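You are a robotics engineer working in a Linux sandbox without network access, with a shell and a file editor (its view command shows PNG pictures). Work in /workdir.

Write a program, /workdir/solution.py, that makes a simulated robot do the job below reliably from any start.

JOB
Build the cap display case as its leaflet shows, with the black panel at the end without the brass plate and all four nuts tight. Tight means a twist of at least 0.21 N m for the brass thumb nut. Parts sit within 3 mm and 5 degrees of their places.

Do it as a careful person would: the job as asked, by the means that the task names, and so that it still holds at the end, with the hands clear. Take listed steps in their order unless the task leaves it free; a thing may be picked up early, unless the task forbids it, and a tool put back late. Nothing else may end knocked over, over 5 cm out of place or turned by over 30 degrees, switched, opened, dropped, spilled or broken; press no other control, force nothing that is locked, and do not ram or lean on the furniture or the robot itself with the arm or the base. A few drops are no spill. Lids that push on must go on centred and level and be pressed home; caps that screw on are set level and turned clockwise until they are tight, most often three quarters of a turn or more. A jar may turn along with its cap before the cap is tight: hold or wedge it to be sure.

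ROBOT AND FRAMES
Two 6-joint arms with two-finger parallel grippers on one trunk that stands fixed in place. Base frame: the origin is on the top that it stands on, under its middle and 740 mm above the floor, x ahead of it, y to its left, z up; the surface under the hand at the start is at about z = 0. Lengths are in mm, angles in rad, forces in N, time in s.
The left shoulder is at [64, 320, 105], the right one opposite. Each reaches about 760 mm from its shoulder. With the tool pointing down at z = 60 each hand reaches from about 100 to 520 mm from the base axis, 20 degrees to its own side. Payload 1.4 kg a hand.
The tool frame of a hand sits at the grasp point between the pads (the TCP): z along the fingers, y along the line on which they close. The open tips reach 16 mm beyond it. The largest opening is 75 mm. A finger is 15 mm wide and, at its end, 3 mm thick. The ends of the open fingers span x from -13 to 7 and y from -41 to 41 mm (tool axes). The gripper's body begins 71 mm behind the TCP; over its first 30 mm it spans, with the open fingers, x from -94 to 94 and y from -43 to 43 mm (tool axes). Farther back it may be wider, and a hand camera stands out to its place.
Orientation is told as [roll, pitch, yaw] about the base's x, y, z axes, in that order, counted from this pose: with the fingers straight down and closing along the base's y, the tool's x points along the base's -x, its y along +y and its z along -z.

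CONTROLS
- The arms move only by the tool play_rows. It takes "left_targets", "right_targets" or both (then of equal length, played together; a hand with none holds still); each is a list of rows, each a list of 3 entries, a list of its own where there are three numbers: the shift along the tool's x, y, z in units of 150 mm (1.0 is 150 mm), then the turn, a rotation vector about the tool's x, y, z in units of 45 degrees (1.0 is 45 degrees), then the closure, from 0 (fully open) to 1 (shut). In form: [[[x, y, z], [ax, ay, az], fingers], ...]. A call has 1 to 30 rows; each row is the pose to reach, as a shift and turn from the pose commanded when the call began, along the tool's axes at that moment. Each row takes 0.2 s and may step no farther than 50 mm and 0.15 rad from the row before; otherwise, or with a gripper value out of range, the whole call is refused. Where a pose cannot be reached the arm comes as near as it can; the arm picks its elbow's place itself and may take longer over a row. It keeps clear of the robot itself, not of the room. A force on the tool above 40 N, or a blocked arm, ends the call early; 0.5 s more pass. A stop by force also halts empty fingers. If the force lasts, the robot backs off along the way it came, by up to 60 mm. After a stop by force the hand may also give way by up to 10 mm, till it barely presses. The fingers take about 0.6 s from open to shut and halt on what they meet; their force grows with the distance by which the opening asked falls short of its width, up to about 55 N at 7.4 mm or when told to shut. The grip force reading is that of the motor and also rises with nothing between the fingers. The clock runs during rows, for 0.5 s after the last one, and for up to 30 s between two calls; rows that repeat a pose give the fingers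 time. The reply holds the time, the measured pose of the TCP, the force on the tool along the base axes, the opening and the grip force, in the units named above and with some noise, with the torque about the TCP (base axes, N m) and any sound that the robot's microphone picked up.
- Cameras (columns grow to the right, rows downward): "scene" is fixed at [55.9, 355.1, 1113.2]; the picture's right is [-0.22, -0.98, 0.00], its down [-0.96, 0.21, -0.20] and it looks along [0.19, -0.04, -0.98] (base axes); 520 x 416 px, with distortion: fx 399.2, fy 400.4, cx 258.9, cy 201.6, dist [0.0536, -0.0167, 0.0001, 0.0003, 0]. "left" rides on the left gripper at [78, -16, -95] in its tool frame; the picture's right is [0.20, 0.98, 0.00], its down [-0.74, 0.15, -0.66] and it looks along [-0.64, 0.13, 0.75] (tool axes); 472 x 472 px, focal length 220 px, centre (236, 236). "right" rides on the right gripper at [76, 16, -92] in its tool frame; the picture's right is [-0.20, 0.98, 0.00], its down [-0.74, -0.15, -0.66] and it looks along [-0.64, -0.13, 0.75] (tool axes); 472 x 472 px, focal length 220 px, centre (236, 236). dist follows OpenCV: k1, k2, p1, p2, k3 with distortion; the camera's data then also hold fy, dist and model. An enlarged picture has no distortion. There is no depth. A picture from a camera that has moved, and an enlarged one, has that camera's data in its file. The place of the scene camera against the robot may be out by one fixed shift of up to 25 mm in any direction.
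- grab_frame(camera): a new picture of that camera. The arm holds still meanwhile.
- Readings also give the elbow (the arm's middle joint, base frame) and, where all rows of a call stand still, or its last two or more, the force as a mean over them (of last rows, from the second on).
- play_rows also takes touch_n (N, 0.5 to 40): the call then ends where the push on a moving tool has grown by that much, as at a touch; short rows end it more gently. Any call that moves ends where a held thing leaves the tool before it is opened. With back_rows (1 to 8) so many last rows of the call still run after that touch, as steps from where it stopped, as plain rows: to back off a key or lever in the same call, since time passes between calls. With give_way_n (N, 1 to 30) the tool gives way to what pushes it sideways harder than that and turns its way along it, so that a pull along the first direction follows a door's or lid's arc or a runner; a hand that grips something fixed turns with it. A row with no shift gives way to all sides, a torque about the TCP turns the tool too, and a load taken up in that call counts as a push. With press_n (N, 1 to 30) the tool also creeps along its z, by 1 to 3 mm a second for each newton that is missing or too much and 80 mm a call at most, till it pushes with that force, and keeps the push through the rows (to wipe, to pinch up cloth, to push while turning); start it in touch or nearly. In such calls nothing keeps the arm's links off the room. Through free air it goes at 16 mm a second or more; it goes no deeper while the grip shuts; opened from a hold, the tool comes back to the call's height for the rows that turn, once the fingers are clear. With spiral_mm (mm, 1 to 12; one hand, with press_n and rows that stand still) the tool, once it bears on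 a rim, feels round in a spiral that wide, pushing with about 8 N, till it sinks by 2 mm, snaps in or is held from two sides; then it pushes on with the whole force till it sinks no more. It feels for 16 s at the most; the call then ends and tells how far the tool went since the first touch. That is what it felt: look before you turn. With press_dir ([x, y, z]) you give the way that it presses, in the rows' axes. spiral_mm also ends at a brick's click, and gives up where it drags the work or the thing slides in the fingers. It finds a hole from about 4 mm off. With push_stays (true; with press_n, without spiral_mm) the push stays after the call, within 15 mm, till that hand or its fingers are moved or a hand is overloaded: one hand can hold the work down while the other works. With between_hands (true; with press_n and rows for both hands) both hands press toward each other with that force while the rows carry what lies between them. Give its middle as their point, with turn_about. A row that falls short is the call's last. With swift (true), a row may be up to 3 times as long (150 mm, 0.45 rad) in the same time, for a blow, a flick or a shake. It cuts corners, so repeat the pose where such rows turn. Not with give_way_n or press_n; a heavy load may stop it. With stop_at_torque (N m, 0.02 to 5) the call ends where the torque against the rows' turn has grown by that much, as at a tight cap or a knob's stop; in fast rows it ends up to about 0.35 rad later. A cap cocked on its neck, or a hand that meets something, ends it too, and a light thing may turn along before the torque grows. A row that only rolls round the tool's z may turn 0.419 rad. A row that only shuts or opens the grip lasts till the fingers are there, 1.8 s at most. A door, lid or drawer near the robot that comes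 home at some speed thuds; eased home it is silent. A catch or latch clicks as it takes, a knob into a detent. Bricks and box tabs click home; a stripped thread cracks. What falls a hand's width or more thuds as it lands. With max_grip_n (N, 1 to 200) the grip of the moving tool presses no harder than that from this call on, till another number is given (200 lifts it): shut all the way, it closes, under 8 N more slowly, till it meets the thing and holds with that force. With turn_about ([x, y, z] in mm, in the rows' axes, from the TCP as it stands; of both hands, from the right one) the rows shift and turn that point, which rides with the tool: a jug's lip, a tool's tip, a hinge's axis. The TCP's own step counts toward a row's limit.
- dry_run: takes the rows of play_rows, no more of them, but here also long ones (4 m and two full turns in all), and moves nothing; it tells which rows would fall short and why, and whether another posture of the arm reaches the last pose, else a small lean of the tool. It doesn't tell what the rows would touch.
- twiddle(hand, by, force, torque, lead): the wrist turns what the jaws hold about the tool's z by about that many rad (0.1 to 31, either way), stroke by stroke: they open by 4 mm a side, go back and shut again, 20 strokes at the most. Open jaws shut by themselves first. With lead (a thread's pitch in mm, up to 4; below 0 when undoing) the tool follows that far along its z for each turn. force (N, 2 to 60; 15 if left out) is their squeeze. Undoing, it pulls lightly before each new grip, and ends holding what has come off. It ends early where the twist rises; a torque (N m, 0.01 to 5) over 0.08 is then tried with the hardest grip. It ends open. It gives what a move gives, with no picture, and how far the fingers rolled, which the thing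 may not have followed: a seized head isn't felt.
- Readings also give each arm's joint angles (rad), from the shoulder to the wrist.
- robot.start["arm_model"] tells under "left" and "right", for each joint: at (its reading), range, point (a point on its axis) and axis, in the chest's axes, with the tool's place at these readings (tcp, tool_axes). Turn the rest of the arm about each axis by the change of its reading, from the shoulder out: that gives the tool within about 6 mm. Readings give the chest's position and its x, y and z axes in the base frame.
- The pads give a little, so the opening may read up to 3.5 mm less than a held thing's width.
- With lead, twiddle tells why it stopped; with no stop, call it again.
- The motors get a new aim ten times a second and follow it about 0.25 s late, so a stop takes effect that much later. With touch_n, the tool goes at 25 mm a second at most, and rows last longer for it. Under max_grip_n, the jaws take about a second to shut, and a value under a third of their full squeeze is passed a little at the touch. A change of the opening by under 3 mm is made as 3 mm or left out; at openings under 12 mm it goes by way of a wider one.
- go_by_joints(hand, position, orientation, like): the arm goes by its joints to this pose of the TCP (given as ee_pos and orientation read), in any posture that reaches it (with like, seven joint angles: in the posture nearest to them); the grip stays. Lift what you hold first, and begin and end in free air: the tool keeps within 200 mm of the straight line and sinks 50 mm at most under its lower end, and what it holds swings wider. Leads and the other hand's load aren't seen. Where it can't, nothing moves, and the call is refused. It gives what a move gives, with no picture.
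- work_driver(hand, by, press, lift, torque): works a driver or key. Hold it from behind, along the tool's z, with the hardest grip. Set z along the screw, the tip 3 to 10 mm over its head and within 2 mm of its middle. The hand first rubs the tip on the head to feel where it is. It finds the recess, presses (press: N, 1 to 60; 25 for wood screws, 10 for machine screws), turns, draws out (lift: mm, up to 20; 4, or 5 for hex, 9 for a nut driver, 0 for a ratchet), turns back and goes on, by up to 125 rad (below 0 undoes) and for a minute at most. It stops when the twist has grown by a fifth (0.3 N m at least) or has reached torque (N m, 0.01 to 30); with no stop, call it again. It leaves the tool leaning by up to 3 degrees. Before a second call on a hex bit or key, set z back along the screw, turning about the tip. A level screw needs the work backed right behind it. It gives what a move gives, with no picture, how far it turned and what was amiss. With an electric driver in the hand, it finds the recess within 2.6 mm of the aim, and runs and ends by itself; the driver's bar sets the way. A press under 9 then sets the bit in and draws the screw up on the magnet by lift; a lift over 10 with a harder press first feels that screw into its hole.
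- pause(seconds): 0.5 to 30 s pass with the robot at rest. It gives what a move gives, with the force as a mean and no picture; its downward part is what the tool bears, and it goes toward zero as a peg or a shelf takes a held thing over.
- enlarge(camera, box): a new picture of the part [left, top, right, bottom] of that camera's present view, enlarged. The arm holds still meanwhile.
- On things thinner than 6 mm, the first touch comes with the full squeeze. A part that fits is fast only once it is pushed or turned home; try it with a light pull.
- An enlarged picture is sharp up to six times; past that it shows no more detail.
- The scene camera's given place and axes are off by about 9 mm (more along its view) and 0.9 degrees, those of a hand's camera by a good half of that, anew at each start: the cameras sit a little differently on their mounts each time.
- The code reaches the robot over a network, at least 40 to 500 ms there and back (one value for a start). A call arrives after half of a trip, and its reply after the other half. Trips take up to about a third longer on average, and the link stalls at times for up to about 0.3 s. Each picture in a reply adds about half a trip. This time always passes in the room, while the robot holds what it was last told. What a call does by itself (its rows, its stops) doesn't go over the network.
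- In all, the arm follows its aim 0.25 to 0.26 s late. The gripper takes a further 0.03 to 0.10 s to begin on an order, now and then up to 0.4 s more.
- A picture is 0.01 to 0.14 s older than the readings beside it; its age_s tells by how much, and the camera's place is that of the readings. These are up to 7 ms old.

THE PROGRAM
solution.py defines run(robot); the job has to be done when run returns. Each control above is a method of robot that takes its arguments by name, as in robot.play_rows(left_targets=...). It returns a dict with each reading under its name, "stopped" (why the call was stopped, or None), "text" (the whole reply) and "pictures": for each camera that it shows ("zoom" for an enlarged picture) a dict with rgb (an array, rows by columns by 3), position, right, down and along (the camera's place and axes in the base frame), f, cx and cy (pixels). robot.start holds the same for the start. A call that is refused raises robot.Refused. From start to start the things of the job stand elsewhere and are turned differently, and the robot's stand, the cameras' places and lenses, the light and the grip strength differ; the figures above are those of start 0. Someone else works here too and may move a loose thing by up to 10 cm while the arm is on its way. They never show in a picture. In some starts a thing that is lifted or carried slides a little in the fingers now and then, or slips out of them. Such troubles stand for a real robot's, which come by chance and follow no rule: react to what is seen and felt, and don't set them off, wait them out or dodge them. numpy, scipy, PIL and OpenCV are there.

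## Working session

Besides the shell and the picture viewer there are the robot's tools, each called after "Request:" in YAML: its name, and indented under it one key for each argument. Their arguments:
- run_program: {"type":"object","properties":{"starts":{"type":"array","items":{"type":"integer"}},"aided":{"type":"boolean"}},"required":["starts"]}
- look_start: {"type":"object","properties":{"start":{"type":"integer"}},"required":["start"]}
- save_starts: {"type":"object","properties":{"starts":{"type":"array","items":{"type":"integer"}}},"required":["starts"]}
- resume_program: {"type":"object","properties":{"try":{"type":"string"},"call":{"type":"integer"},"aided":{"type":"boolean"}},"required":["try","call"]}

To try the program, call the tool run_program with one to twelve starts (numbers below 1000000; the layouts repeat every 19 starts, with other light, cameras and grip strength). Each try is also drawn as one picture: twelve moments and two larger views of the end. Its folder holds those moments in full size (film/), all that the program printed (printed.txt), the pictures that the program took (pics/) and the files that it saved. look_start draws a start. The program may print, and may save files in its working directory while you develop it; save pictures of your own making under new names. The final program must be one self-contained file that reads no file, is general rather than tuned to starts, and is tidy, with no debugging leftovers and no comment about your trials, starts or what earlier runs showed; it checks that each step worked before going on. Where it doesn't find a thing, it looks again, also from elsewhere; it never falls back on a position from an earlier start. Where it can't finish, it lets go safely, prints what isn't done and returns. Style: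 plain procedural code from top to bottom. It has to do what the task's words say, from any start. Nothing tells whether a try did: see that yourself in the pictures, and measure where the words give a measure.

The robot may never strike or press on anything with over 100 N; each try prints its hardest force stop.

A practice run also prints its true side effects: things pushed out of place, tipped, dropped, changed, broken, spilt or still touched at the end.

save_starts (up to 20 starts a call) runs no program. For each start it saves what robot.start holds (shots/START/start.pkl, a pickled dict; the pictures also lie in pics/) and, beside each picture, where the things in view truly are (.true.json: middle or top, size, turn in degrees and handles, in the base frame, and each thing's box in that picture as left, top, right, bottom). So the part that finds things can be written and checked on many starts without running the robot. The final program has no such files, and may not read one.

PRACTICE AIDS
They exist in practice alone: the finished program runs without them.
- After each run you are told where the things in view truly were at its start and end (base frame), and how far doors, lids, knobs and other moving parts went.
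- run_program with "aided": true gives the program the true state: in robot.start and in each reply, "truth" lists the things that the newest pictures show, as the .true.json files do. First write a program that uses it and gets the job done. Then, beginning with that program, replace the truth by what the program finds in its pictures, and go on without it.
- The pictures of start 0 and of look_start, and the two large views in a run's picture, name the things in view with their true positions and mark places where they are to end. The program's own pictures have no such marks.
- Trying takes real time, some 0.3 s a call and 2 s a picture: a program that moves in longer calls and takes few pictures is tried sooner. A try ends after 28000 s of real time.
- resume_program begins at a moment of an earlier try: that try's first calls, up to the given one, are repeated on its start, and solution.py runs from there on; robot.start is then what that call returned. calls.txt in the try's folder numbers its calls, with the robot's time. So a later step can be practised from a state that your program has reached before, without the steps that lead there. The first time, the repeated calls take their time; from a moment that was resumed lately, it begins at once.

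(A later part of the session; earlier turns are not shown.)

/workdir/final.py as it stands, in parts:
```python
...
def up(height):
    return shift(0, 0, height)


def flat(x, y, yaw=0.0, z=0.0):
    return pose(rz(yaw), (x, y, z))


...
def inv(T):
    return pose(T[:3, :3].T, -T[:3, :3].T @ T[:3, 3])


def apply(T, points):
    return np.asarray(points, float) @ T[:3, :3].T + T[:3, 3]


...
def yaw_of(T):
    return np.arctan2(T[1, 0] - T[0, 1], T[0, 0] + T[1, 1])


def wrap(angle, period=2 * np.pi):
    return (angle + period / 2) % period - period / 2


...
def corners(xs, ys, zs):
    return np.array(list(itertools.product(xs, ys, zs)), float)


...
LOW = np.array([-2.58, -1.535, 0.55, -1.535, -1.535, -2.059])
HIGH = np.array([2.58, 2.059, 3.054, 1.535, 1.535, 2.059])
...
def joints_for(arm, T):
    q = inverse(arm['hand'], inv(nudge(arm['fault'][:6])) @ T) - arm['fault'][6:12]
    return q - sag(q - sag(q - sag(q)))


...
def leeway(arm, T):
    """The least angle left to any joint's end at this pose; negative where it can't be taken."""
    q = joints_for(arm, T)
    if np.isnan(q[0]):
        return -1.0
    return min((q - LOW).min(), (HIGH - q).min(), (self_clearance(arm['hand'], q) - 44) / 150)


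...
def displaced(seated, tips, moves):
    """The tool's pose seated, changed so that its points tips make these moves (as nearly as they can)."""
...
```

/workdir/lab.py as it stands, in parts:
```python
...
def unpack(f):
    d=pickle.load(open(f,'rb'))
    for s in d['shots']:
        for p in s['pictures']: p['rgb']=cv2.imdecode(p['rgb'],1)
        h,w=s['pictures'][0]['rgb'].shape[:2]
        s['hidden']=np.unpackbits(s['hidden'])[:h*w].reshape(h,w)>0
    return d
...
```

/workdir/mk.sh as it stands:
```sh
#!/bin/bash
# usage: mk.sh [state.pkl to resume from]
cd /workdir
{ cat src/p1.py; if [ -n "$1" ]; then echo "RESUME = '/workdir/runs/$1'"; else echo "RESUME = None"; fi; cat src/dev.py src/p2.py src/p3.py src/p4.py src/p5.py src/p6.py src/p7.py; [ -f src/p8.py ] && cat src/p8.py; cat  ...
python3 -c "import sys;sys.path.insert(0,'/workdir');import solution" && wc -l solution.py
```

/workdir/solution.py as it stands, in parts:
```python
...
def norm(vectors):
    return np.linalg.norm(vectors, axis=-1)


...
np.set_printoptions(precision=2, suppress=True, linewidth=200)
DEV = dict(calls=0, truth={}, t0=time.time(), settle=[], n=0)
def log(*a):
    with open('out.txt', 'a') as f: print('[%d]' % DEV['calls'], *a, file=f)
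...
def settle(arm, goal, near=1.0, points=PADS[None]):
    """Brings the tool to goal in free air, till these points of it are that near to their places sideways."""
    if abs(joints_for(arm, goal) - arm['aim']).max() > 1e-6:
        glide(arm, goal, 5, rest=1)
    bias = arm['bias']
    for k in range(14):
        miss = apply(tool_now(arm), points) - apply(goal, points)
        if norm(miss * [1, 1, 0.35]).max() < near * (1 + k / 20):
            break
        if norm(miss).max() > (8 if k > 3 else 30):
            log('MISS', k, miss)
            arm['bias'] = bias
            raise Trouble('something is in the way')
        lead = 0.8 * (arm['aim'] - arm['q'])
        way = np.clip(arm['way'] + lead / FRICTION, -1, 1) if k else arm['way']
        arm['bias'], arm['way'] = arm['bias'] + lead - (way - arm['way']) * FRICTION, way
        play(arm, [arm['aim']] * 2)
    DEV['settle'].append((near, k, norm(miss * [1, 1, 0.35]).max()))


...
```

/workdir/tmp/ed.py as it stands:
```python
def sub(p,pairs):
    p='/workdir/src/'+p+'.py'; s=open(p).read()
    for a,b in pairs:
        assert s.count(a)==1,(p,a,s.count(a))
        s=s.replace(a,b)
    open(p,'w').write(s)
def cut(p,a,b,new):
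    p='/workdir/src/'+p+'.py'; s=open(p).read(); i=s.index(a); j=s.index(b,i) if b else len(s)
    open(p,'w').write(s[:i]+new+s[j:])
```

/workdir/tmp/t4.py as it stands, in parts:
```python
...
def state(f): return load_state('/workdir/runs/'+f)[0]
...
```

```bash
cd /workdir && awk '/STEP 2/{p=1} p{print}' runs/029_start20/out.txt | cut -c1-220 | head -70; cat runs/029_start20/printed.txt
```

```text
[369] STEP 2 gathering the nuts
[369] grasp nut 0.26 tilt 25 [ 0.   0.  13.5]
[374] hover nut [ 179.8 -249.3    1.1] d [-0.  0. -0.] [ 0.5  0.8 -0. ] yaw 3.6 lean [0. 0.] agree 0.89 
[375] NOTE right hand out of reach, approached as far as the arm can row 3 (row 3: the arm would meet the robot's body; short by 5.0 mm and 0.0 rad)
[377] NOTE right hand out of reach, approached as far as the arm can row 3 (row 3: the arm would meet the robot's body; short by 6.0 mm and 0.017 rad)
[378] TROUBLE a pose is out of reach
[392] locate lid [342.8 -75.5  -0.4] d [0.1 0.1 0.1] [-0.8 -0.4 -0.6] yaw 2.4 lean [0.3 0.2] agree 0.52 
[404] locate lid [347.  -76.2  -4. ] d [ 0.1 -0.1  0.2] [ 3.3 -1.3 -4. ] yaw 2.4 lean [-0.1 -0.1] agree 0.52 
[416] locate lid [341.8 -76.7 145.3] d [ 0.1  0.1 -2.4] [-1.9 -1.6  1.3] yaw -0.1 lean [ 0.1 -0.1] agree 0.16 
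[428] locate lid [338.9 -75.2 158. ] d [-0.   0.  -2.4] [-4.7  0.  -0. ] yaw -0.1 lean [0. 0.] agree 0.16 
[445] locate lid [343.5 -76.3  -0.2] d [ 0.1  0.3 -0.5] [ 0.8 -0.3 -0.2] yaw 2.3 lean [ 0.3 -0.1] agree 0.69 
[455] locate nut [ 178.8 -250.1   -0.8] d [ 0.   0.  -0.1] [-1.1 -0.8 -1.9] yaw 3.5 lean [ 0. -0.] agree 0.79 
[465] locate nut [ 494.9 -311.2    3.3] d [-0.   0.  -6.4] [-1.8  0.8  2.9] yaw -9.5 lean [0. 0.] agree 0.74 
[474] locate nut [ 445.3 -314.1    1.7] d [ 0.  -0.  -4.5] [ 0.9 -0.2 -0.2] yaw 0.9 lean [-0. -0.] agree 0.70 
[484] locate nut [ 127.8 -201.3    2.4] d [-0.  0.  0.] [0.1 0.2 1.2] yaw 0.0 lean [0. 0.] agree 0.66 
[484] grasp nut 0.27 tilt 25 [ 0.   0.  13.5]
[489] hover nut [ 181.2 -250.    -0.7] d [-0. -0. -0.] [ 2.4 -0.   0.1] yaw 3.5 lean [ 0. -0.] agree 0.84 
[490] NOTE right hand out of reach, approached as far as the arm can row 3 (row 3: the arm would meet the robot's body; short by 6.0 mm and 0.0 rad)
[492] NOTE right hand out of reach, approached as far as the arm can row 4 (row 4: the arm would meet the robot's body; short by 7.0 mm and 0.0 rad)
[493] TROUBLE a pose is out of reach
[508] locate lid [344.  -75.   -0.7] d [-0.3 -0.3  0.1] [ 0.5  1.3 -0.5] yaw 2.4 lean [-0.   0.3] agree 0.62 
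[518] locate nut [ 179.2 -249.2    0.4] d [ 0.  -0.  -1.2] [-1.9  0.9  1.1] yaw 2.3 lean [ 0. -0.] agree 0.75 
[527] locate nut [ 495.3 -311.8    2.9] d [-0.   0.   5.7] [ 0.5 -0.5 -0.3] yaw -3.8 lean [0. 0.] agree 0.75 
[536] locate nut [ 444.4 -313.9    2.7] d [-0.  -0.   4.9] [-0.9  0.2  1. ] yaw 5.8 lean [-0. -0.] agree 0.71 
[546] locate nut [ 126.8 -202.5   -0.7] d [-0.  -0.  -0.2] [-1.  -1.3 -3.2] yaw -0.2 lean [0. 0.] agree 0.73 
[546] grasp nut 0.26 tilt 25 [ 0.   0.  13.5]
[552] hover nut [ 180.1 -249.5    0.4] d [-0. -0. -0.] [ 0.8 -0.3  0. ] yaw 2.3 lean [ 0. -0.] agree 0.89 
[553] NOTE right hand out of reach, approached as far as the arm can row 3 (row 3: the arm would meet the robot's body; short by 6.0 mm and 0.0 rad)
[555] NOTE right hand out of reach, approached as far as the arm can row 3 (row 3: the arm would meet the robot's body; short by 6.0 mm and 0.017 rad)
[556] TROUBLE a pose is out of reach
[571] locate lid [343.7 -74.4  -0.2] d [-0.   0.1  0. ] [-0.3  0.5  0.6] yaw 2.4 lean [0.1 0.3] agree 0.65 
[581] locate nut [ 179.5 -249.8    1.8] d [ 0.  -0.   0.4] [-0.5 -0.3  1.4] yaw 2.7 lean [ 0. -0.] agree 0.70 
[590] locate nut [ 493.6 -311.6    4.5] d [ 0.  -0.  -5.5] [-1.7  0.1  1.6] yaw -9.2 lean [0. 0.] agree 0.73 
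[600] locate nut [ 445.9 -312.3   -0.8] d [ 0.  -0.  -1.4] [ 1.7  1.4 -3.5] yaw 4.4 lean [-0. -0.] agree 0.76 
[609] locate nut [ 127.7 -201.8    0.7] d [-0.   0.   0.1] [0.9 0.7 1.4] yaw -0.1 lean [0. 0.] agree 0.92 
[610] grasp nut 0.26 tilt 35 [ 0.   0.  14.5]
[616] hover nut [ 179.6 -249.     1.8] d [-0.  0.  0.] [ 0.1  0.8 -0. ] yaw 2.7 lean [ 0. -0.] agree 0.95 
[623] gripped 26.5 [-0.02 -0.03  0.01 -2.03 -0.29 -0.07]
[624] lifted [-1.07 -0.04 -6.24] [-1.2  0.8 -1.9] 26.5
[630] lower 10.1 [[-0.0, 0.2, 10.1]] [-0.5 -0.7  0.4] 26.5
[631] lower 2.2 [[0.7, -1.4, 2.2]] [-0.5  0.2  0.4] 26.5
[631] DOWN
[637] grasp nut 0.29 tilt 10 [ 0.  0. 12.]
[642] hover nut [ 496.  -311.3    4.4] d [ 0.  0. -0.] [ 2.3  0.7 -0.1] yaw -9.2 lean [0. 0.] agree 0.62 
[649] gripped 24.8 [ 0.08  0.01 -0.08 -0.53  0.82 -0.38]
[650] lifted [-0.22 -0.03 -4.39] [-0.1  0.5 -1.5] 24.8
[655] lower 8.4 [[-1.0, 0.4, 8.4]] [-0.1  1.1 -0.2] 24.8
[656] lower 5.2 [[-0.4, 0.6, 5.2]] [-0.2  0.4  6.4] 24.8
[657] STIR 1 [5.22]
[658] lower 5.0 [[0.9, 1.1, 5.0]] [-1.7 -1.   3.3] 24.8
[659] STIR 2 [5.31]
[660] lower 5.2 [[1.3, 1.4, 5.2]] [-0.3 -0.7  4.5] 24.8
[661] STIR 3 [5.3]
[662] lower 5.3 [[0.9, 0.3, 5.3]] [-0.1 -1.1  2.3] 24.8
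[663] STIR 4 [5.22]
[664] lower 5.3 [[1.3, 0.5, 5.3]] [-0.4  0.6  3.4] 24.8
[665] STIR 5 [5.21]
[666] lower 4.9 [[1.4, -0.9, 4.9]] [-1.3 -2.6  4.1] 24.8
[667] NOT DOWN
[670] grasp nut 0.30 tilt 5 [ 0.   0.  11.5]
[676] hover nut [ 448.  -312.8   -0.7] d [-0. -0.  0.] [ 2.1 -0.7  0.1] yaw 4.4 lean [-0. -0.] agree 0.89 
[679] gripped 26.5 [-0.14 -0.01  0.02 -0.11 -0.38 -0.28]
[680] lifted [-2.3  -0.27 -5.3 ] [-0.6  0.4 -2.1] 26.5
[687] lower 7.4 [[0.2, 0.0, 7.4]] [-0.5 -0.1  1.3] 26.5
[688] lower 0.7 [[-0.0, -0.5, 0.7]] [-0.2  1.2  0.5] 26.5
[688] DOWN
[693] grasp nut 0.28 tilt 20 [ 0.  0. 13.]
[699] hover nut [ 129.4 -200.8    0.8] d [-0.  0. -0.] [1.6 1.  0.1] yaw -0.1 lean [0. 0.] agree 0.92 
[701] NOTE left hand out of reach, approached as far as the arm can row 2 (row 2: the arm would meet the other arm; short by 8.0 mm and 0.017 rad)
[706] MISS 4 [[-0.63 -0.55 14.89]]
Not done: gathering the nuts, sliding the lid aside, setting the plinth ready, the cap block, post 1, post 2, post 3, post 4, the short panel, the black panel, long panel 1, long panel 2, the lid, finding the closed case, nut 1, nut 2, nut 3, nut 4; something is in the way.
calls 777 real 758
```

View /workdir/runs/029_start20/film.png

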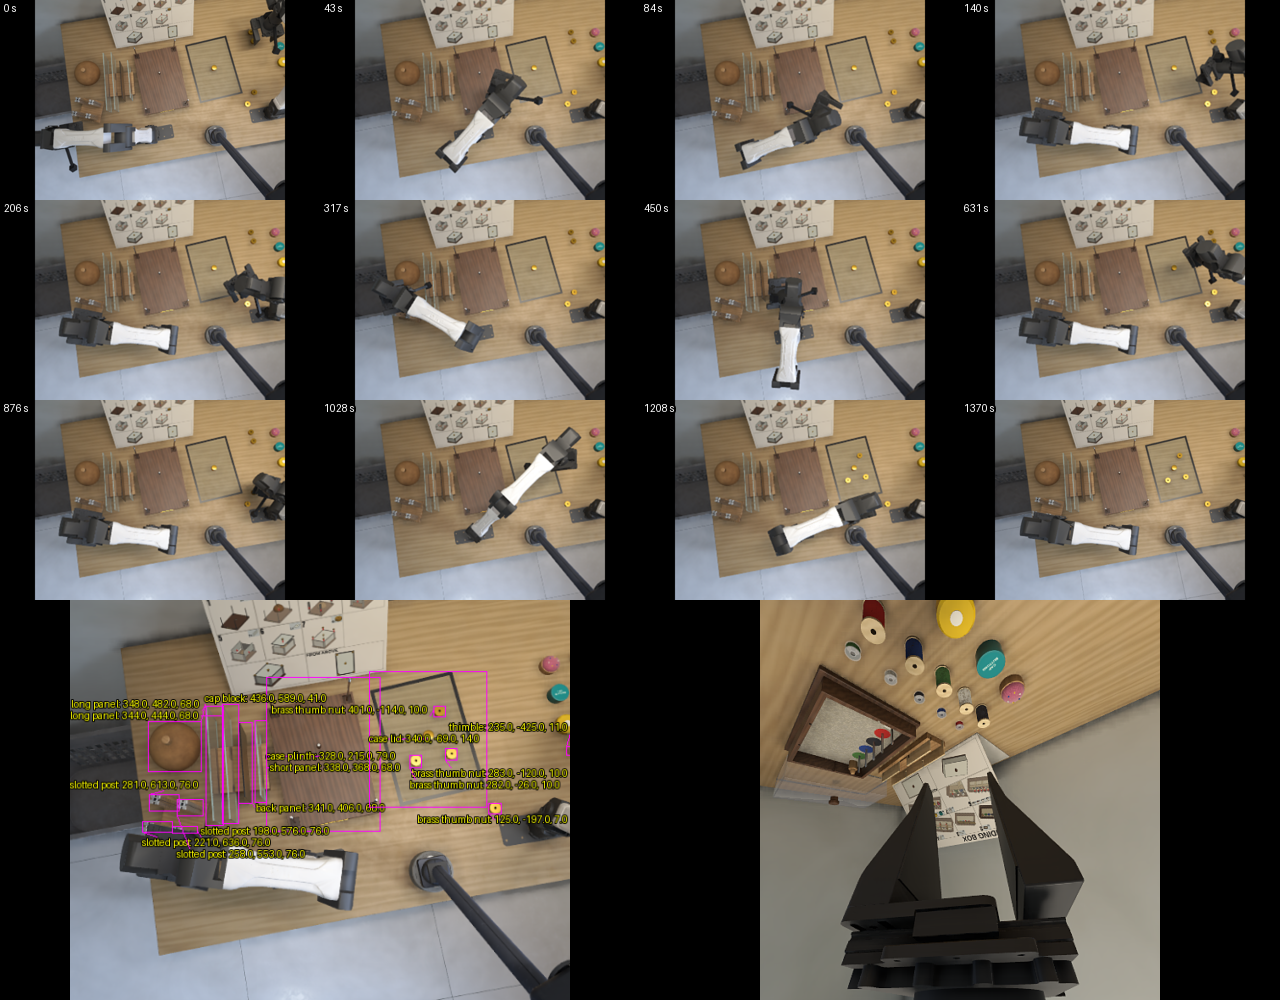

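```bash
cd /workdir && awk '/STEP 7/{p=1} /STEP 8/{p=0} /STEP 11/{p=1} p{print}' runs/029_start28/out.txt | cut -c1-200 | head -150; cat runs/029_start28/printed.txt
```

```text
[927] STEP 7 post 2
[927] grasp post 0.06 tilt 42 [  0.   0. -44.]
[934] hover post [272.5 574.2 140.2] d [ 0.1 -0.  -0.2] [ 0.1 -0.6 -0.4] yaw -12.7 lean [-0.3  0. ] agree 0.88 
[938] gripped 21.8 [ 0.13  0.09 -0.05  1.85 -0.29  1.39]
[939] lifted [-1.11 -1.07 -2.71] [ 0.6  0.9 -1.7] 21.8
[948] case_left plinth [304.9 101.3   0.9] d [ 0.  -0.  -0.1] [ 2.5 -1.3  0.9] yaw 11.1 lean [-0. -0.] agree 0.58 
[951] case_right plinth [303.6 102.   -0.8] d [ 0.1  0.  -0.2] [ 1.3 -0.4 -0.8] yaw 11.0 lean [ 0.  -0.1] agree 0.86 
[951] held post [137.5 164.2 319.6] d [-0.   3.8  2.3] [ 6.  -1.8  2.3] yaw -76.7 lean [ 0.9 -4. ] agree 0.83 
[957] case_left plinth [303.7  99.8   0.3] d [ 0.  -0.1 -0.2] [ 1.  -2.5  0.3] yaw 10.9 lean [-0. -0.] agree 0.52 
[960] case_right plinth [303.5 102.   -0.8] d [ 0.1  0.  -0.2] [ 1.3 -0.4 -0.8] yaw 11.0 lean [ 0. -0.] agree 0.86 
[960] held post [139.9 170.1 293.4] d [-0.  -0.2 -0.4] [-0.8  1.  -0.5] yaw -79.4 lean [-0.4  0.4] agree 0.88 
[963] lower 144.8 [[0.4, -0.4, 144.8]] [-0.1 -0.4  0.8] 21.8
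[964] lower 143.1 [[0.8, -1.2, 143.1]] [-3.1  2.5  9.1] 21.8
[965] STIR 1 [143.05]
[966] lower 143.0 [[-0.5, 0.1, 143.0]] [0.  1.7 5.4] 21.8
[967] PECK (-0.3, 0)
[975] lower 145.9 [[-0.3, -0.2, 145.9]] [0.8 0.5 0.1] 21.8
[976] lower 134.2 [[0.4, 0.0, 134.2]] [0.1 0.2 0.7] 21.8
[976] lower 134.2 [[0.1, 1.8, 134.2]] [0.1 0.2 0.7] 21.8
[977] lower 111.6 [[0.2, 2.5, 111.6]] [-0.2  0.3  0.4] 21.8
[978] lower 93.4 [[2.2, 0.1, 93.4]] [-0.7  0.6  3.6] 21.8
[979] lower 72.4 [[1.1, -0.4, 72.4]] [ 0.3 -0.2 -1.3] 21.8
[982] case_left plinth [303.9 101.7  -0.4] d [-0.  -0.  -0.2] [ 1.7 -0.7 -0.4] yaw 11.0 lean [-0.  0.] agree 0.47 
[985] case_right plinth [303.5 101.9  -0.8] d [ 0.   0.  -0.2] [ 1.2 -0.4 -0.8] yaw 11.0 lean [ 0. -0.] agree 0.83 
[985] held post [138.7 171.5 215.5] d [-0.5 -0.5 -1.4] [-1.4 -0.7 -0.9] yaw -79.9 lean [-0.3  0.9] agree 0.92 
[985] half way 0.8
[988] lower 70.9 [[-1.0, -2.9, 70.9]] [-0.4  2.4 -1. ] 21.8
[989] lower 51.6 [[-0.6, -2.7, 51.6]] [1.9 1.8 1.5] 21.8
[990] lower 32.1 [[-0.7, -2.0, 32.1]] [1.1 0.8 1.5] 21.8
[991] lower 12.1 [[-1.1, -1.6, 12.1]] [-0.1  1.5 -0.2] 21.8
[992] lower 5.3 [[-1.0, -1.9, 5.3]] [0.1 1.6 6.9] 21.8
[993] STIR 1 [5.31]
[994] lower 5.2 [[-0.9, -0.7, 5.2]] [1.  0.  3.3] 21.8
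[995] STIR 2 [5.13]
[996] lower 5.0 [[-1.0, -0.0, 5.0]] [ 1.3 -0.4  5.5] 21.8
[997] STIR 3 [5.12]
[998] lower 4.7 [[-1.2, 0.7, 4.7]] [ 1.1 -0.8  4.6] 21.8
[999] STIR 4 [4.78]
[1000] NOTE left hand out of reach, approached as far as the arm can row 20 (row 20: the arm would meet the robot's body; short by 6.0 mm and 0.052 rad)
[1001] lower 4.7 [[-0.2, -0.7, 4.7]] [1.5 0.3 0.3] 21.8
[1002] lower 2.7 [[-0.9, 0.0, 2.7]] [-0.8  2.4  7.8] 21.8
[1002] DOWN
[1007] case_left plinth [304.4 101.7   0.6] d [ 0.1 -0.  -0.7] [ 2.1 -0.8  0.6] yaw 10.5 lean [ 0.  -0.1] agree 0.64 
[1007] confirm post [138.5 170.6 144.1] d [0.1 0.4 0.4] [-1.  -1.3  0.1] yaw -78.4 lean [-0.  -0.4] agree 0.83 
[1007] CHECKPOINT 8 real 1019 s
[1203] STEP 11 the black panel
[1203] grasp black panel 0.08 tilt 48 [  0.   0. -16.]
[1210] hover black panel [298.3 407.  127.2] d [ 0.  -0.   0.1] [-0.2 -0.9 -0.1] yaw 0.0 lean [-0.1 -2.7] agree 0.92 
[1214] gripped 2.3 [-0.4   0.01 -0.18  1.09  0.4  -0.6 ]
[1215] lifted [ 0.27  0.1  -4.4 ] [-0.6 -0.5 -2.4] 2.3
[1226] case_left plinth [302.6 100.9   0.8] d [ 0.  -0.1  0. ] [ 0.2 -1.3  0.8] yaw 11.2 lean [-0.1 -0. ] agree 0.64 
[1231] case_right plinth [303.8 102.2  -0.8] d [ 0.1 -0.  -0.4] [ 1.6 -0.2 -0.8] yaw 10.7 lean [-0.  -0.1] agree 0.76 
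[1231] held black panel [445.1 131.2 280.1] d [-0.6  0.1  0.5] [-0.1  0.6 -1.2] yaw -78.2 lean [0.6 0. ] agree 0.88 
[1240] case_left plinth [302.4 100.9   0.4] d [ 0.  0. -0.] [ 0.  -1.2  0.4] yaw 11.2 lean [ 0. -0.] agree 0.66 
[1245] case_right plinth [304.1 102.3  -0.6] d [ 0.1 -0.  -0.5] [ 1.9 -0.2 -0.6] yaw 10.7 lean [-0.  -0.1] agree 0.77 
[1245] held black panel [444.5 131.3 274.4] d [ 0.1  0.  -0.1] [ 0.  -0.1 -0.1] yaw -78.9 lean [-0.6 -0. ] agree 0.89 
[1252] MISS 6 [[ 8.11 -1.7   8.14]]
[1252] AGAIN something is in the way
[1260] case_left plinth [302.1 101.1   0.7] d [ 0.   0.  -0.1] [-0.3 -1.   0.7] yaw 11.1 lean [ 0. -0.] agree 0.71 
[1265] case_right plinth [304.  102.3  -0.6] d [ 0.1 -0.  -0.5] [ 1.8 -0.1 -0.6] yaw 10.7 lean [-0.  -0.1] agree 0.77 
[1265] held black panel [447.6 131.5 278.3] d [-0.  0. -0.] [ 0.2  0.8 -1.1] yaw -78.7 lean [0.3 0.3] agree 0.88 
[1272] case_left plinth [302.4 100.8   0.7] d [ 0.  -0.  -0.1] [-0.  -1.3  0.7] yaw 11.1 lean [-0. -0.] agree 0.62 
[1277] case_right plinth [304.  102.3  -0.7] d [ 0.1 -0.  -0.5] [ 1.9 -0.2 -0.7] yaw 10.7 lean [-0.  -0.1] agree 0.76 
[1277] held black panel [445.1 131.1 268.6] d [-0.   0.1  0. ] [-0.3  0.5 -0.8] yaw -78.7 lean [ 0.5 -0.1] agree 0.89 
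[1282] MISS 4 [[ 6.86 -1.03  6.  ]]
[1282] AGAIN something is in the way
[1292] case_left plinth [302.3 101.2   0.5] d [-0. -0.  0.] [-0.  -0.9  0.5] yaw 11.2 lean [-0.  0.] agree 0.63 
[1297] case_right plinth [304.  102.2  -0.5] d [ 0.1 -0.  -0.5] [ 1.8 -0.2 -0.5] yaw 10.7 lean [ 0.  -0.1] agree 0.76 
[1297] held black panel [443.7 131.2 280.5] d [-0.  -0.1 -0.1] [ 0.1  0.4 -0.5] yaw -78.9 lean [0.1 0.2] agree 0.88 
[1305] case_left plinth [302.4 101.    0.8] d [ 0.  0. -0.] [ 0.  -1.1  0.8] yaw 11.1 lean [ 0. -0.] agree 0.68 
[1310] case_right plinth [304.  102.3  -0.6] d [ 0.1 -0.  -0.5] [ 1.8 -0.2 -0.6] yaw 10.7 lean [ 0.  -0.1] agree 0.76 
[1310] held black panel [445.3 131.3 272.9] d [-0.1  0.  -0.1] [-0.1 -0.1 -1. ] yaw -78.8 lean [-0.5  0.2] agree 0.88 
[1316] MISS 5 [[ 8.73 -1.88  3.94]]
[1316] AGAIN something is in the way
[1324] case_left plinth [302.3 100.8   0.8] d [ 0.  -0.  -0.1] [-0.2 -1.2  0.8] yaw 11.1 lean [-0. -0.] agree 0.72 
[1329] case_right plinth [304.  102.3  -0.6] d [ 0.1 -0.  -0.5] [ 1.9 -0.1 -0.6] yaw 10.7 lean [ 0.  -0.1] agree 0.77 
[1329] held black panel [446.5 130.3 281. ] d [-0.2 -0.2 -0.2] [ 0.1  0.5 -1. ] yaw -79.1 lean [-0.4  0.3] agree 0.89 
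[1336] case_left plinth [302.8 101.    0.4] d [ 0.  -0.1 -0. ] [ 0.4 -1.2  0.4] yaw 11.2 lean [-0.1 -0. ] agree 0.60 
[1341] case_right plinth [304.  102.4  -0.6] d [ 0.1 -0.  -0.4] [ 1.9 -0.1 -0.6] yaw 10.7 lean [-0.  -0.1] agree 0.78 
[1341] held black panel [444.1 131.4 270.7] d [-0.1  0.1 -0.1] [ 0.   0.1 -0.1] yaw -78.8 lean [ 0.4 -0.1] agree 0.89 
[1346] MISS 4 [[ 7.99 -3.03  5.32]]
[1346] AGAIN something is in the way
[1346] TROUBLE something is in the way
[1352] lower 54.2 [[-0.6, 0.0, 54.2]] [-1.  -0.7 -1.7] 2.3
[1353] lower 30.3 [[-0.7, 0.5, 30.3]] [0.2 0.3 0.9] 2.3
[1354] lower 6.7 [[-0.0, -0.2, 6.7]] [0.4 0.7 0.6] 2.3
[1355] lower 0.1 [[-0.2, 0.5, 0.1]] [-0.1 -0.4  2.4] 2.3
[1373] locate plinth [302.9 101.9   0.6] d [-0.   0.  -0.2] [ 0.6 -0.4  0.6] yaw 11.0 lean [-0.  0.] agree 0.77 
[1385] locate long panel [298.5 483.7 126.4] d [-0.4  0.2  0.1] [-0.3 -0.3 -0.2] yaw 0.0 lean [ 0.1 -1.8] agree 0.68 
[1397] locate long panel [299.  445.3 126.5] d [-0.3 -0.1 -0.2] [-0.  -0.5 -0. ] yaw -0.0 lean [ 0.  -2.5] agree 0.72 
[1409] locate black panel [299.8 404.2 126.6] d [ 1.8 -0.   0.1] [ 1.5 -2.8 -0.5] yaw 0.1 lean [-0.1 -4.5] agree 0.84 
[1410] grasp black panel 0.08 tilt 48 [  0.   0. -16.]
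[1416] hover black panel [299.6 403.6 126.5] d [ 0.2 -0.  -0.2] [-0.2 -0.6 -0.1] yaw -0.1 lean [-0.1 -4.8] agree 0.91 
[1419] gripped 2.3 [-0.05 -0.23 -0.01  0.12  0.34 -0.69]
[1420] lifted [ 0.14  0.44 -2.09] [-0.7 -0.1 -1.5] 2.3
[1430] case_left plinth [302.  100.5   1. ] d [ 0.  -0.  -0.1] [-1.1 -1.2  1. ] yaw 10.9 lean [-0. -0.] agree 0.69 
[1435] case_right plinth [303.2 102.7  -0.6] d [ 0.1 -0.1 -0.1] [ 0.4  0.8 -0.6] yaw 10.8 lean [-0.  -0.1] agree 0.78 
[1435] held black panel [448.6 128.8 274.6] d [-0.5  0.2  0.3] [-0.2  1.2 -4.2] yaw -78.7 lean [ 0.5 -0.3] agree 0.88 
[1444] case_left plinth [302.7 101.4   0.4] d [ 0. -0. -0.] [-0.3 -0.4  0.4] yaw 11.0 lean [-0. -0.] agree 0.62 
[1449] case_right plinth [303.3 102.7  -0.6] d [ 0.1 -0.1 -0.2] [ 0.5  0.8 -0.6] yaw 10.8 lean [-0.1 -0.1] agree 0.78 
[1449] held black panel [444.6 127.8 273.7] d [ 0.   0.1 -0.2] [ 0.6 -0.2 -0.2] yaw -79.5 lean [-0.5  0.2] agree 0.90 
[1454] MISS 4 [[16.1  -3.37  3.68]]
[1454] AGAIN something is in the way
[1461] case_left plinth [302.3 101.2   0.8] d [ 0.   0.  -0.1] [-0.7 -0.5  0.8] yaw 10.9 lean [ 0. -0.] agree 0.69 
[1466] case_right plinth [303.3 102.7  -0.6] d [ 0.1 -0.  -0.2] [ 0.6  0.7 -0.6] yaw 10.8 lean [-0.  -0.1] agree 0.77 
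[1466] held black panel [448.2 130.  276.2] d [-0.1  0.1 -0.1] [-0.1  0.5 -1.4] yaw -78.9 lean [0.2 0.4] agree 0.90 
[1473] case_left plinth [302.6 100.9   0.7] d [ 0.  -0.1 -0. ] [-0.5 -0.9  0.7] yaw 11.0 lean [-0.1 -0. ] agree 0.60 
[1478] case_right plinth [303.4 102.6  -0.6] d [ 0.  -0.1 -0.2] [ 0.6  0.7 -0.6] yaw 10.8 lean [-0.1 -0.1] agree 0.77 
[1478] held black panel [445.4 131.3 269.2] d [-0.1  0.1 -0. ] [-0.3  0.3 -0.4] yaw -78.9 lean [ 0.7 -0.2] agree 0.91 
[1483] MISS 4 [[12.7  -3.22  4.15]]
[1483] AGAIN something is in the way
[1490] case_left plinth [302.5 101.    0.8] d [ 0.   0.  -0.1] [-0.5 -0.8  0.8] yaw 10.9 lean [ 0. -0.] agree 0.71 
[1495] case_right plinth [303.4 102.6  -0.5] d [ 0.1 -0.  -0.2] [ 0.7  0.6 -0.5] yaw 10.8 lean [-0.  -0.1] agree 0.76 
[1495] held black panel [448.2 129.4 275.2] d [ 0.   0.  -0.1] [ 0.3  0.3 -1.2] yaw -79.2 lean [-0.1 -0.3] agree 0.89 
[1502] case_left plinth [303.4 101.2   0.5] d [ 0.  -0.1 -0. ] [ 0.4 -0.7  0.5] yaw 11.0 lean [-0.1 -0. ] agree 0.56 
[1507] case_right plinth [303.5 102.7  -0.6] d [ 0.1 -0.1 -0.2] [ 0.8  0.7 -0.6] yaw 10.8 lean [-0.  -0.1] agree 0.79 
[1507] held black panel [445.3 130.1 269.2] d [-0.2  0.1 -0.1] [-0.1  0.3 -0.6] yaw -79.2 lean [ 0.7 -0. ] agree 0.90 
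[1512] MISS 4 [[19.42 -4.41  3.96]]
[1512] AGAIN something is in the way
[1520] case_left plinth [302.5 100.8   0.7] d [ 0.  -0.  -0.1] [-0.6 -0.9  0.7] yaw 10.9 lean [-0. -0.] agree 0.75 
[1525] case_right plinth [303.5 102.4  -0.5] d [ 0.1 -0.  -0.2] [ 0.7  0.4 -0.5] yaw 10.8 lean [-0.  -0.1] agree 0.76 
[1525] held black panel [447.5 130.3 280.2] d [ 0.1 -0.1 -0. ] [-0.2  0.8 -0.9] yaw -79.0 lean [-0.6  0.3] agree 0.89 
[1533] case_left plinth [302.5 100.7   0.3] d [ 0. -0. -0.] [-0.6 -1.   0.3] yaw 11.0 lean [-0. -0.] agree 0.67 
[1538] case_right plinth [303.6 102.5  -0.6] d [ 0.1 -0.  -0.2] [ 0.8  0.5 -0.6] yaw 10.8 lean [-0.  -0.1] agree 0.77 
[1538] held black panel [445.8 130.6 274.2] d [-0.1  0.  -0.1] [-0.   0.3  0. ] yaw -78.8 lean [-0.5 -0. ] agree 0.89 
[1543] MISS 4 [[15.09 -4.46  4.7 ]]
[1543] AGAIN something is in the way
[1543] TROUBLE something is in the way
[1547] lower 56.1 [[0.3, -0.2, 56.1]] [0.6 0.5 0.4] 2.3
[1548] lower 32.7 [[-0.3, -0.9, 32.7]] [0.2 0.1 0. ] 2.3
[1549] lower 28.4 [[12.7, 6.0, 28.4]] [ 1.3 -1.3  5.8] 2.3
[1567] locate plinth [302.4 101.2   0.4] d [-0.1 -0.  -0.3] [-0.6 -0.6  0.4] yaw 10.7 lean [-0.   0.1] agree 0.77 
[1579] locate long panel [298.8 483.3 127.2] d [ 0.9 -0.2 -0.2] [ 0.3 -0.3  0.9] yaw -0.1 lean [-0.2 -2.7] agree 0.79 
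[1591] locate long panel [298.9 445.1 126.8] d [-0.  -0.1  0. ] [-0.2 -0.1  0.3] yaw -0.0 lean [-0.1 -2.5] agree 0.86 
[1603] locate black panel [267.3 403.5 120.1] d [-1.4  0.1 -0. ] [-32.3  -0.6  -6.4] yaw -0.1 lean [-0.  -3.4] agree 0.31 
[1603] bright 1.02
[1616] locate black panel [296.9 404.2 121.5] d [-1.5 -0.1  0.2] [-2.8  0.6 -5.5] yaw 0.1 lean [-0.1  1.5] agree 0.24 
[1616] bright 0.87
[1629] locate black panel [268.8 411.9 144.7] d [2.4 0.  0.2] [-30.9   8.3   1.7] yaw 0.1 lean [ 0.  -2.4] agree 0.48 
[1629] bright 1.10
[1646] locate black panel [292.5 336.8 126.8] d [-0.1 -0.  -0.6] [-0.1  0.2 -0.2] yaw -0.6 lean [-0.   0.1] agree 0.11 
[1646] bright 0.94
[1664] locate black panel [431.7 309.2 142.3] d [-0.2 -0.   0. ] [ 5.4  1.3 -0.7] yaw -17.1 lean [0.  0.2] agree 0.10 
[1664] bright 1.34
[1677] locate black panel [300.8 333.6 142.6] d [-1.  -0.1  0.8] [11.1  0.  -0.4] yaw 0.7 lean [-0.1  1. ] agree 0.14 
[1677] bright 0.99
[1690] locate black panel [423.8 346.  143. ] d [-1.2 -0.   1. ] [ 2.1 -1.2 -0. ] yaw 3.9 lean [-0.1  1.2] agree 0.11 
[1690] bright 1.10
[1702] locate black panel [161.1 316.1 144. ] d [ 0.7 -0.  -4.9] [-7.7  4.3  1. ] yaw 11.0 lean [ 0.1 -0.7] agree 0.19 
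[1702] bright 0.88
Not done: the black panel, long panel 1, long panel 2, the lid, finding the closed case, nut 1, nut 2, nut 3, nut 4; the black panel is not to be seen.
calls 2395 real 2236
```

View /workdir/runs/029_start28/film.png

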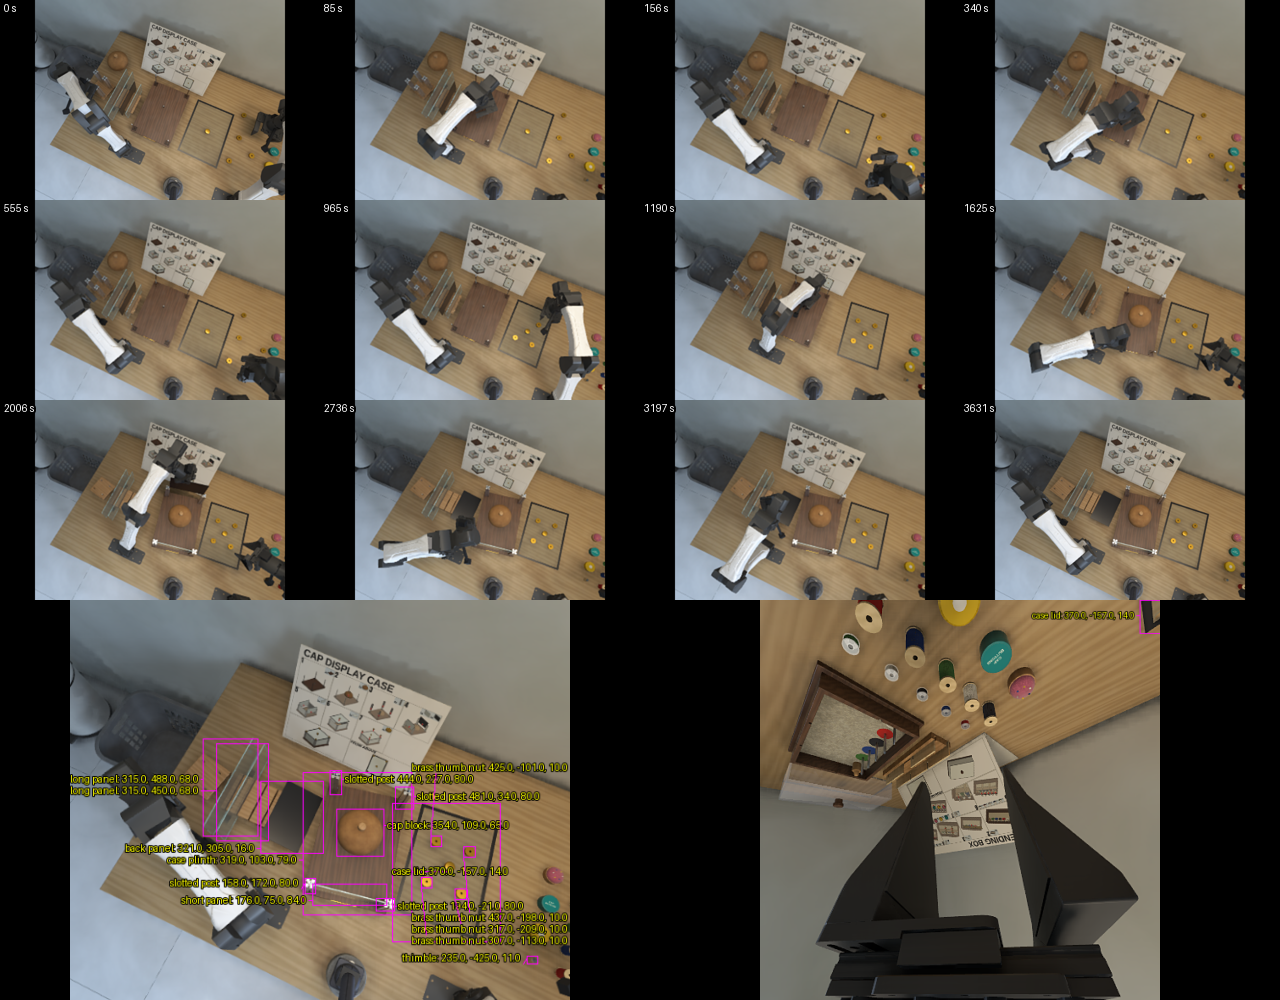

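```bash
cd /workdir && cat > tmp/o3.py <<'E'
from t4 import *
job=state('029_start28/state11.pkl'); arm=job['left']
for f in ('k1245','k1341','k1449','k1507'):
    d=unpack(glob.glob(f'/workdir/runs/029_start28/{f}_held*')[0]); held=d['held']
    seat=job['case']['pose']@up(143)@flat(146,0,np.pi/2)
    if abs(wrap(yaw_of(seat)-yaw_of(d['T'])))>1: seat=seat@flat(0,0,np.pi)
    tips=corners((-91,91),(0,),(-119,)); tips=tips[np.argsort(-apply(held,tips)[:,2])]
    seated=seat@inv(held); tp=apply(held,tips)
    print(f,'tips',apply(seated,tp))
    for h in ((8,8),(3,14),(-8,3),(-60,-60),(-120,-120)):
        T=displaced(seated,tp,np.c_[[0,0],[0,0],np.add(h,120)])
        print(h,joints_for(arm,T),'%.3f'%leeway(arm,T))
print(LOW,HIGH)
E
cd tmp && python3 o3.py; sed -n '1246,1256p' ../runs/029_start28/calls.txt | cut -c1-200
```

```text
k1245 tips [[463.04  41.12  24.  ]
 [427.76 219.66  24.  ]]
(8, 8) [-0.18  0.43  0.85  1.41 -0.76 -1.07] 0.121
(3, 14) [-0.22  0.49  0.72  1.49 -0.7  -1.05] 0.043
(-8, 3) [-0.22  0.45  0.83  1.42 -0.7  -1.05] 0.117
(-60, -60) [-0.19  0.31  1.31  1.08 -0.76 -1.07] 0.458
(-120, -120) [-0.19  0.29  1.57  0.83 -0.76 -1.07] 0.703
k1341 tips [[463.04  41.12  24.  ]
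 [427.76 219.66  24.  ]]
(8, 8) [-0.19  0.43  0.84  1.42 -0.76 -1.07] 0.112
(3, 14) [-0.22  0.5   0.7   1.5  -0.7  -1.06] 0.033
(-8, 3) [-0.22  0.46  0.82  1.43 -0.7  -1.06] 0.109
(-60, -60) [-0.19  0.31  1.3   1.08 -0.76 -1.07] 0.452
(-120, -120) [-0.19  0.29  1.56  0.84 -0.76 -1.07] 0.697
k1449 tips [[463.04  41.12  24.  ]
 [427.76 219.66  24.  ]]
(8, 8) [-0.19  0.43  0.83  1.43 -0.77 -1.07] 0.107
(3, 14) [-0.22  0.5   0.69  1.51 -0.7  -1.05] 0.026
(-8, 3) [-0.22  0.46  0.81  1.43 -0.7  -1.05] 0.104
(-60, -60) [-0.19  0.31  1.3   1.09 -0.77 -1.07] 0.449
(-120, -120) [-0.19  0.29  1.56  0.84 -0.77 -1.07] 0.694
k1507 tips [[463.04  41.12  24.  ]
 [427.76 219.66  24.  ]]
(8, 8) [-0.18  0.44  0.82  1.43 -0.77 -1.07] 0.104
(3, 14) [-0.22  0.51  0.68  1.51 -0.71 -1.05] 0.022
(-8, 3) [-0.22  0.46  0.81  1.43 -0.71 -1.05] 0.100
(-60, -60) [-0.18  0.31  1.29  1.09 -0.77 -1.07] 0.446
(-120, -120) [-0.18  0.29  1.56  0.84 -0.77 -1.07] 0.692
[-2.58 -1.53  0.55 -1.53 -1.53 -2.06] [2.58 2.06 3.05 1.53 1.53 2.06]
1246 1970.6 s play_rows
1247 1971.6 s play_rows
1248 1972.6 s play_rows
1249 1973.6 s play_rows
1250 1974.6 s play_rows
1251 1975.7 s play_rows
1252 1976.7 s play_rows
1253 1978.7 s play_rows
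1254 1979.7 s play_rows
1255 1980.9 s play_rows
1256 1981.9 s play_rows
```

```bash
cd /workdir && cp -r src src_old3 && python3 - <<'E'
import sys; sys.path.insert(0,'tmp')
from ed import *
sub('p2',[("""        if norm(miss * [1, 1, 0.35]).max() < near * (1 + k / 20):
            break
""","""        if DEV.get('talk'): log('settle', k, miss, 'aim', arm['aim'].round(3) * 1000, 'off', (arm['q'] - arm['aim']) * 1000, 'bias', arm['bias'] * 1000, arm['force'], arm['torque'])  # dev
        if norm(miss * [1, 1, 0.35]).max() < near * (1 + k / 20):
            break
""")])
E
./mk.sh 029_start28/state11.pkl && sed -i "s/^DEV = dict(calls=0,/DEV = dict(talk=1, halt=1, calls=0,/" solution.py && grep -n "CHECKPOINT 11" runs/029_start28/out.txt
```

```text
1918 solution.py
298:[1203] CHECKPOINT 11 real 1242 s
```

Request:
resume_program:
  try: "029_start28"
  call: 1203

```text
start 28: the program ran to its end; ended at 2081 s after 159 calls; force stops 0; side effects: none; picture: runs/030_start28/film.png
truly, at the start (base frame, mm): case plinth middle [332.0, 215.0, 79.0], turned -89.0 degrees; slotted post middle [302.0, 639.0, 76.0], turned -102.0 degrees; slotted post middle [364.0, 626.0, 76.0], turned -102.0 degrees; slotted post middle [289.0, 576.0, 76.0], turned -102.0 degrees; slotted post middle [351.0, 563.0, 76.0], turned -102.0 degrees; short panel middle [315.0, 374.0, 68.0], turned 0.0 degrees; back panel middle [315.0, 412.0, 68.0], turned 0.0 degrees; long panel middle [315.0, 450.0, 68.0], turned 0.0 degrees; long panel middle [315.0, 488.0, 68.0], turned 0.0 degrees; cap block middle [526.0, 604.0, 41.0], turned 16.0 degrees; case lid middle [341.0, -66.0, 14.0], turned -90.0 degrees; brass thumb nut middle [244.0, -225.0, 7.0], turned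 1.0 degrees; brass thumb nut middle [383.0, -239.0, 7.0], turned 63.0 degrees; brass thumb nut middle [320.0, -326.0, 7.0], turned -29.0 degrees; brass thumb nut middle [519.0, -227.0, 7.0], turned 102.0 degrees; button tin middle [388.0, -425.0, 13.0], turned -90.0 degrees
truly, at the end (base frame, mm): case plinth middle [319.0, 103.0, 79.0], turned -79.0 degrees; slotted post middle [481.0, 34.0, 80.0], turned -79.0 degrees; slotted post middle [194.0, -21.0, 80.0], turned -169.0 degrees; slotted post middle [158.0, 172.0, 80.0], turned -169.0 degrees; slotted post middle [444.0, 227.0, 80.0], turned -79.0 degrees; short panel middle [176.0, 75.0, 84.0], turned -79.0 degrees; back panel middle [316.0, 411.0, 67.0], turned 0.0 degrees; long panel middle [315.0, 450.0, 68.0], turned 0.0 degrees; long panel middle [315.0, 488.0, 68.0], turned 0.0 degrees; cap block middle [354.0, 109.0, 65.0], turned -151.0 degrees; case lid middle [370.0, -157.0, 14.0], turned -85.0 degrees; brass thumb nut middle [437.0, -198.0, 10.0], turned 6.0 degrees; brass thumb nut middle [317.0, -209.0, 10.0], turned 70.0 degrees; brass thumb nut middle [425.0, -101.0, 10.0], turned -17.0 degrees; brass thumb nut middle [307.0, -113.0, 10.0], turned 106.0 degrees; thimble middle [235.0, -425.0, 11.0], turned -90.0 degrees
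Not done: the black panel, long panel 1, long panel 2, the lid, finding the closed case, nut 1, nut 2, nut 3, nut 4; something is in the way.
calls 1362 real 792
```

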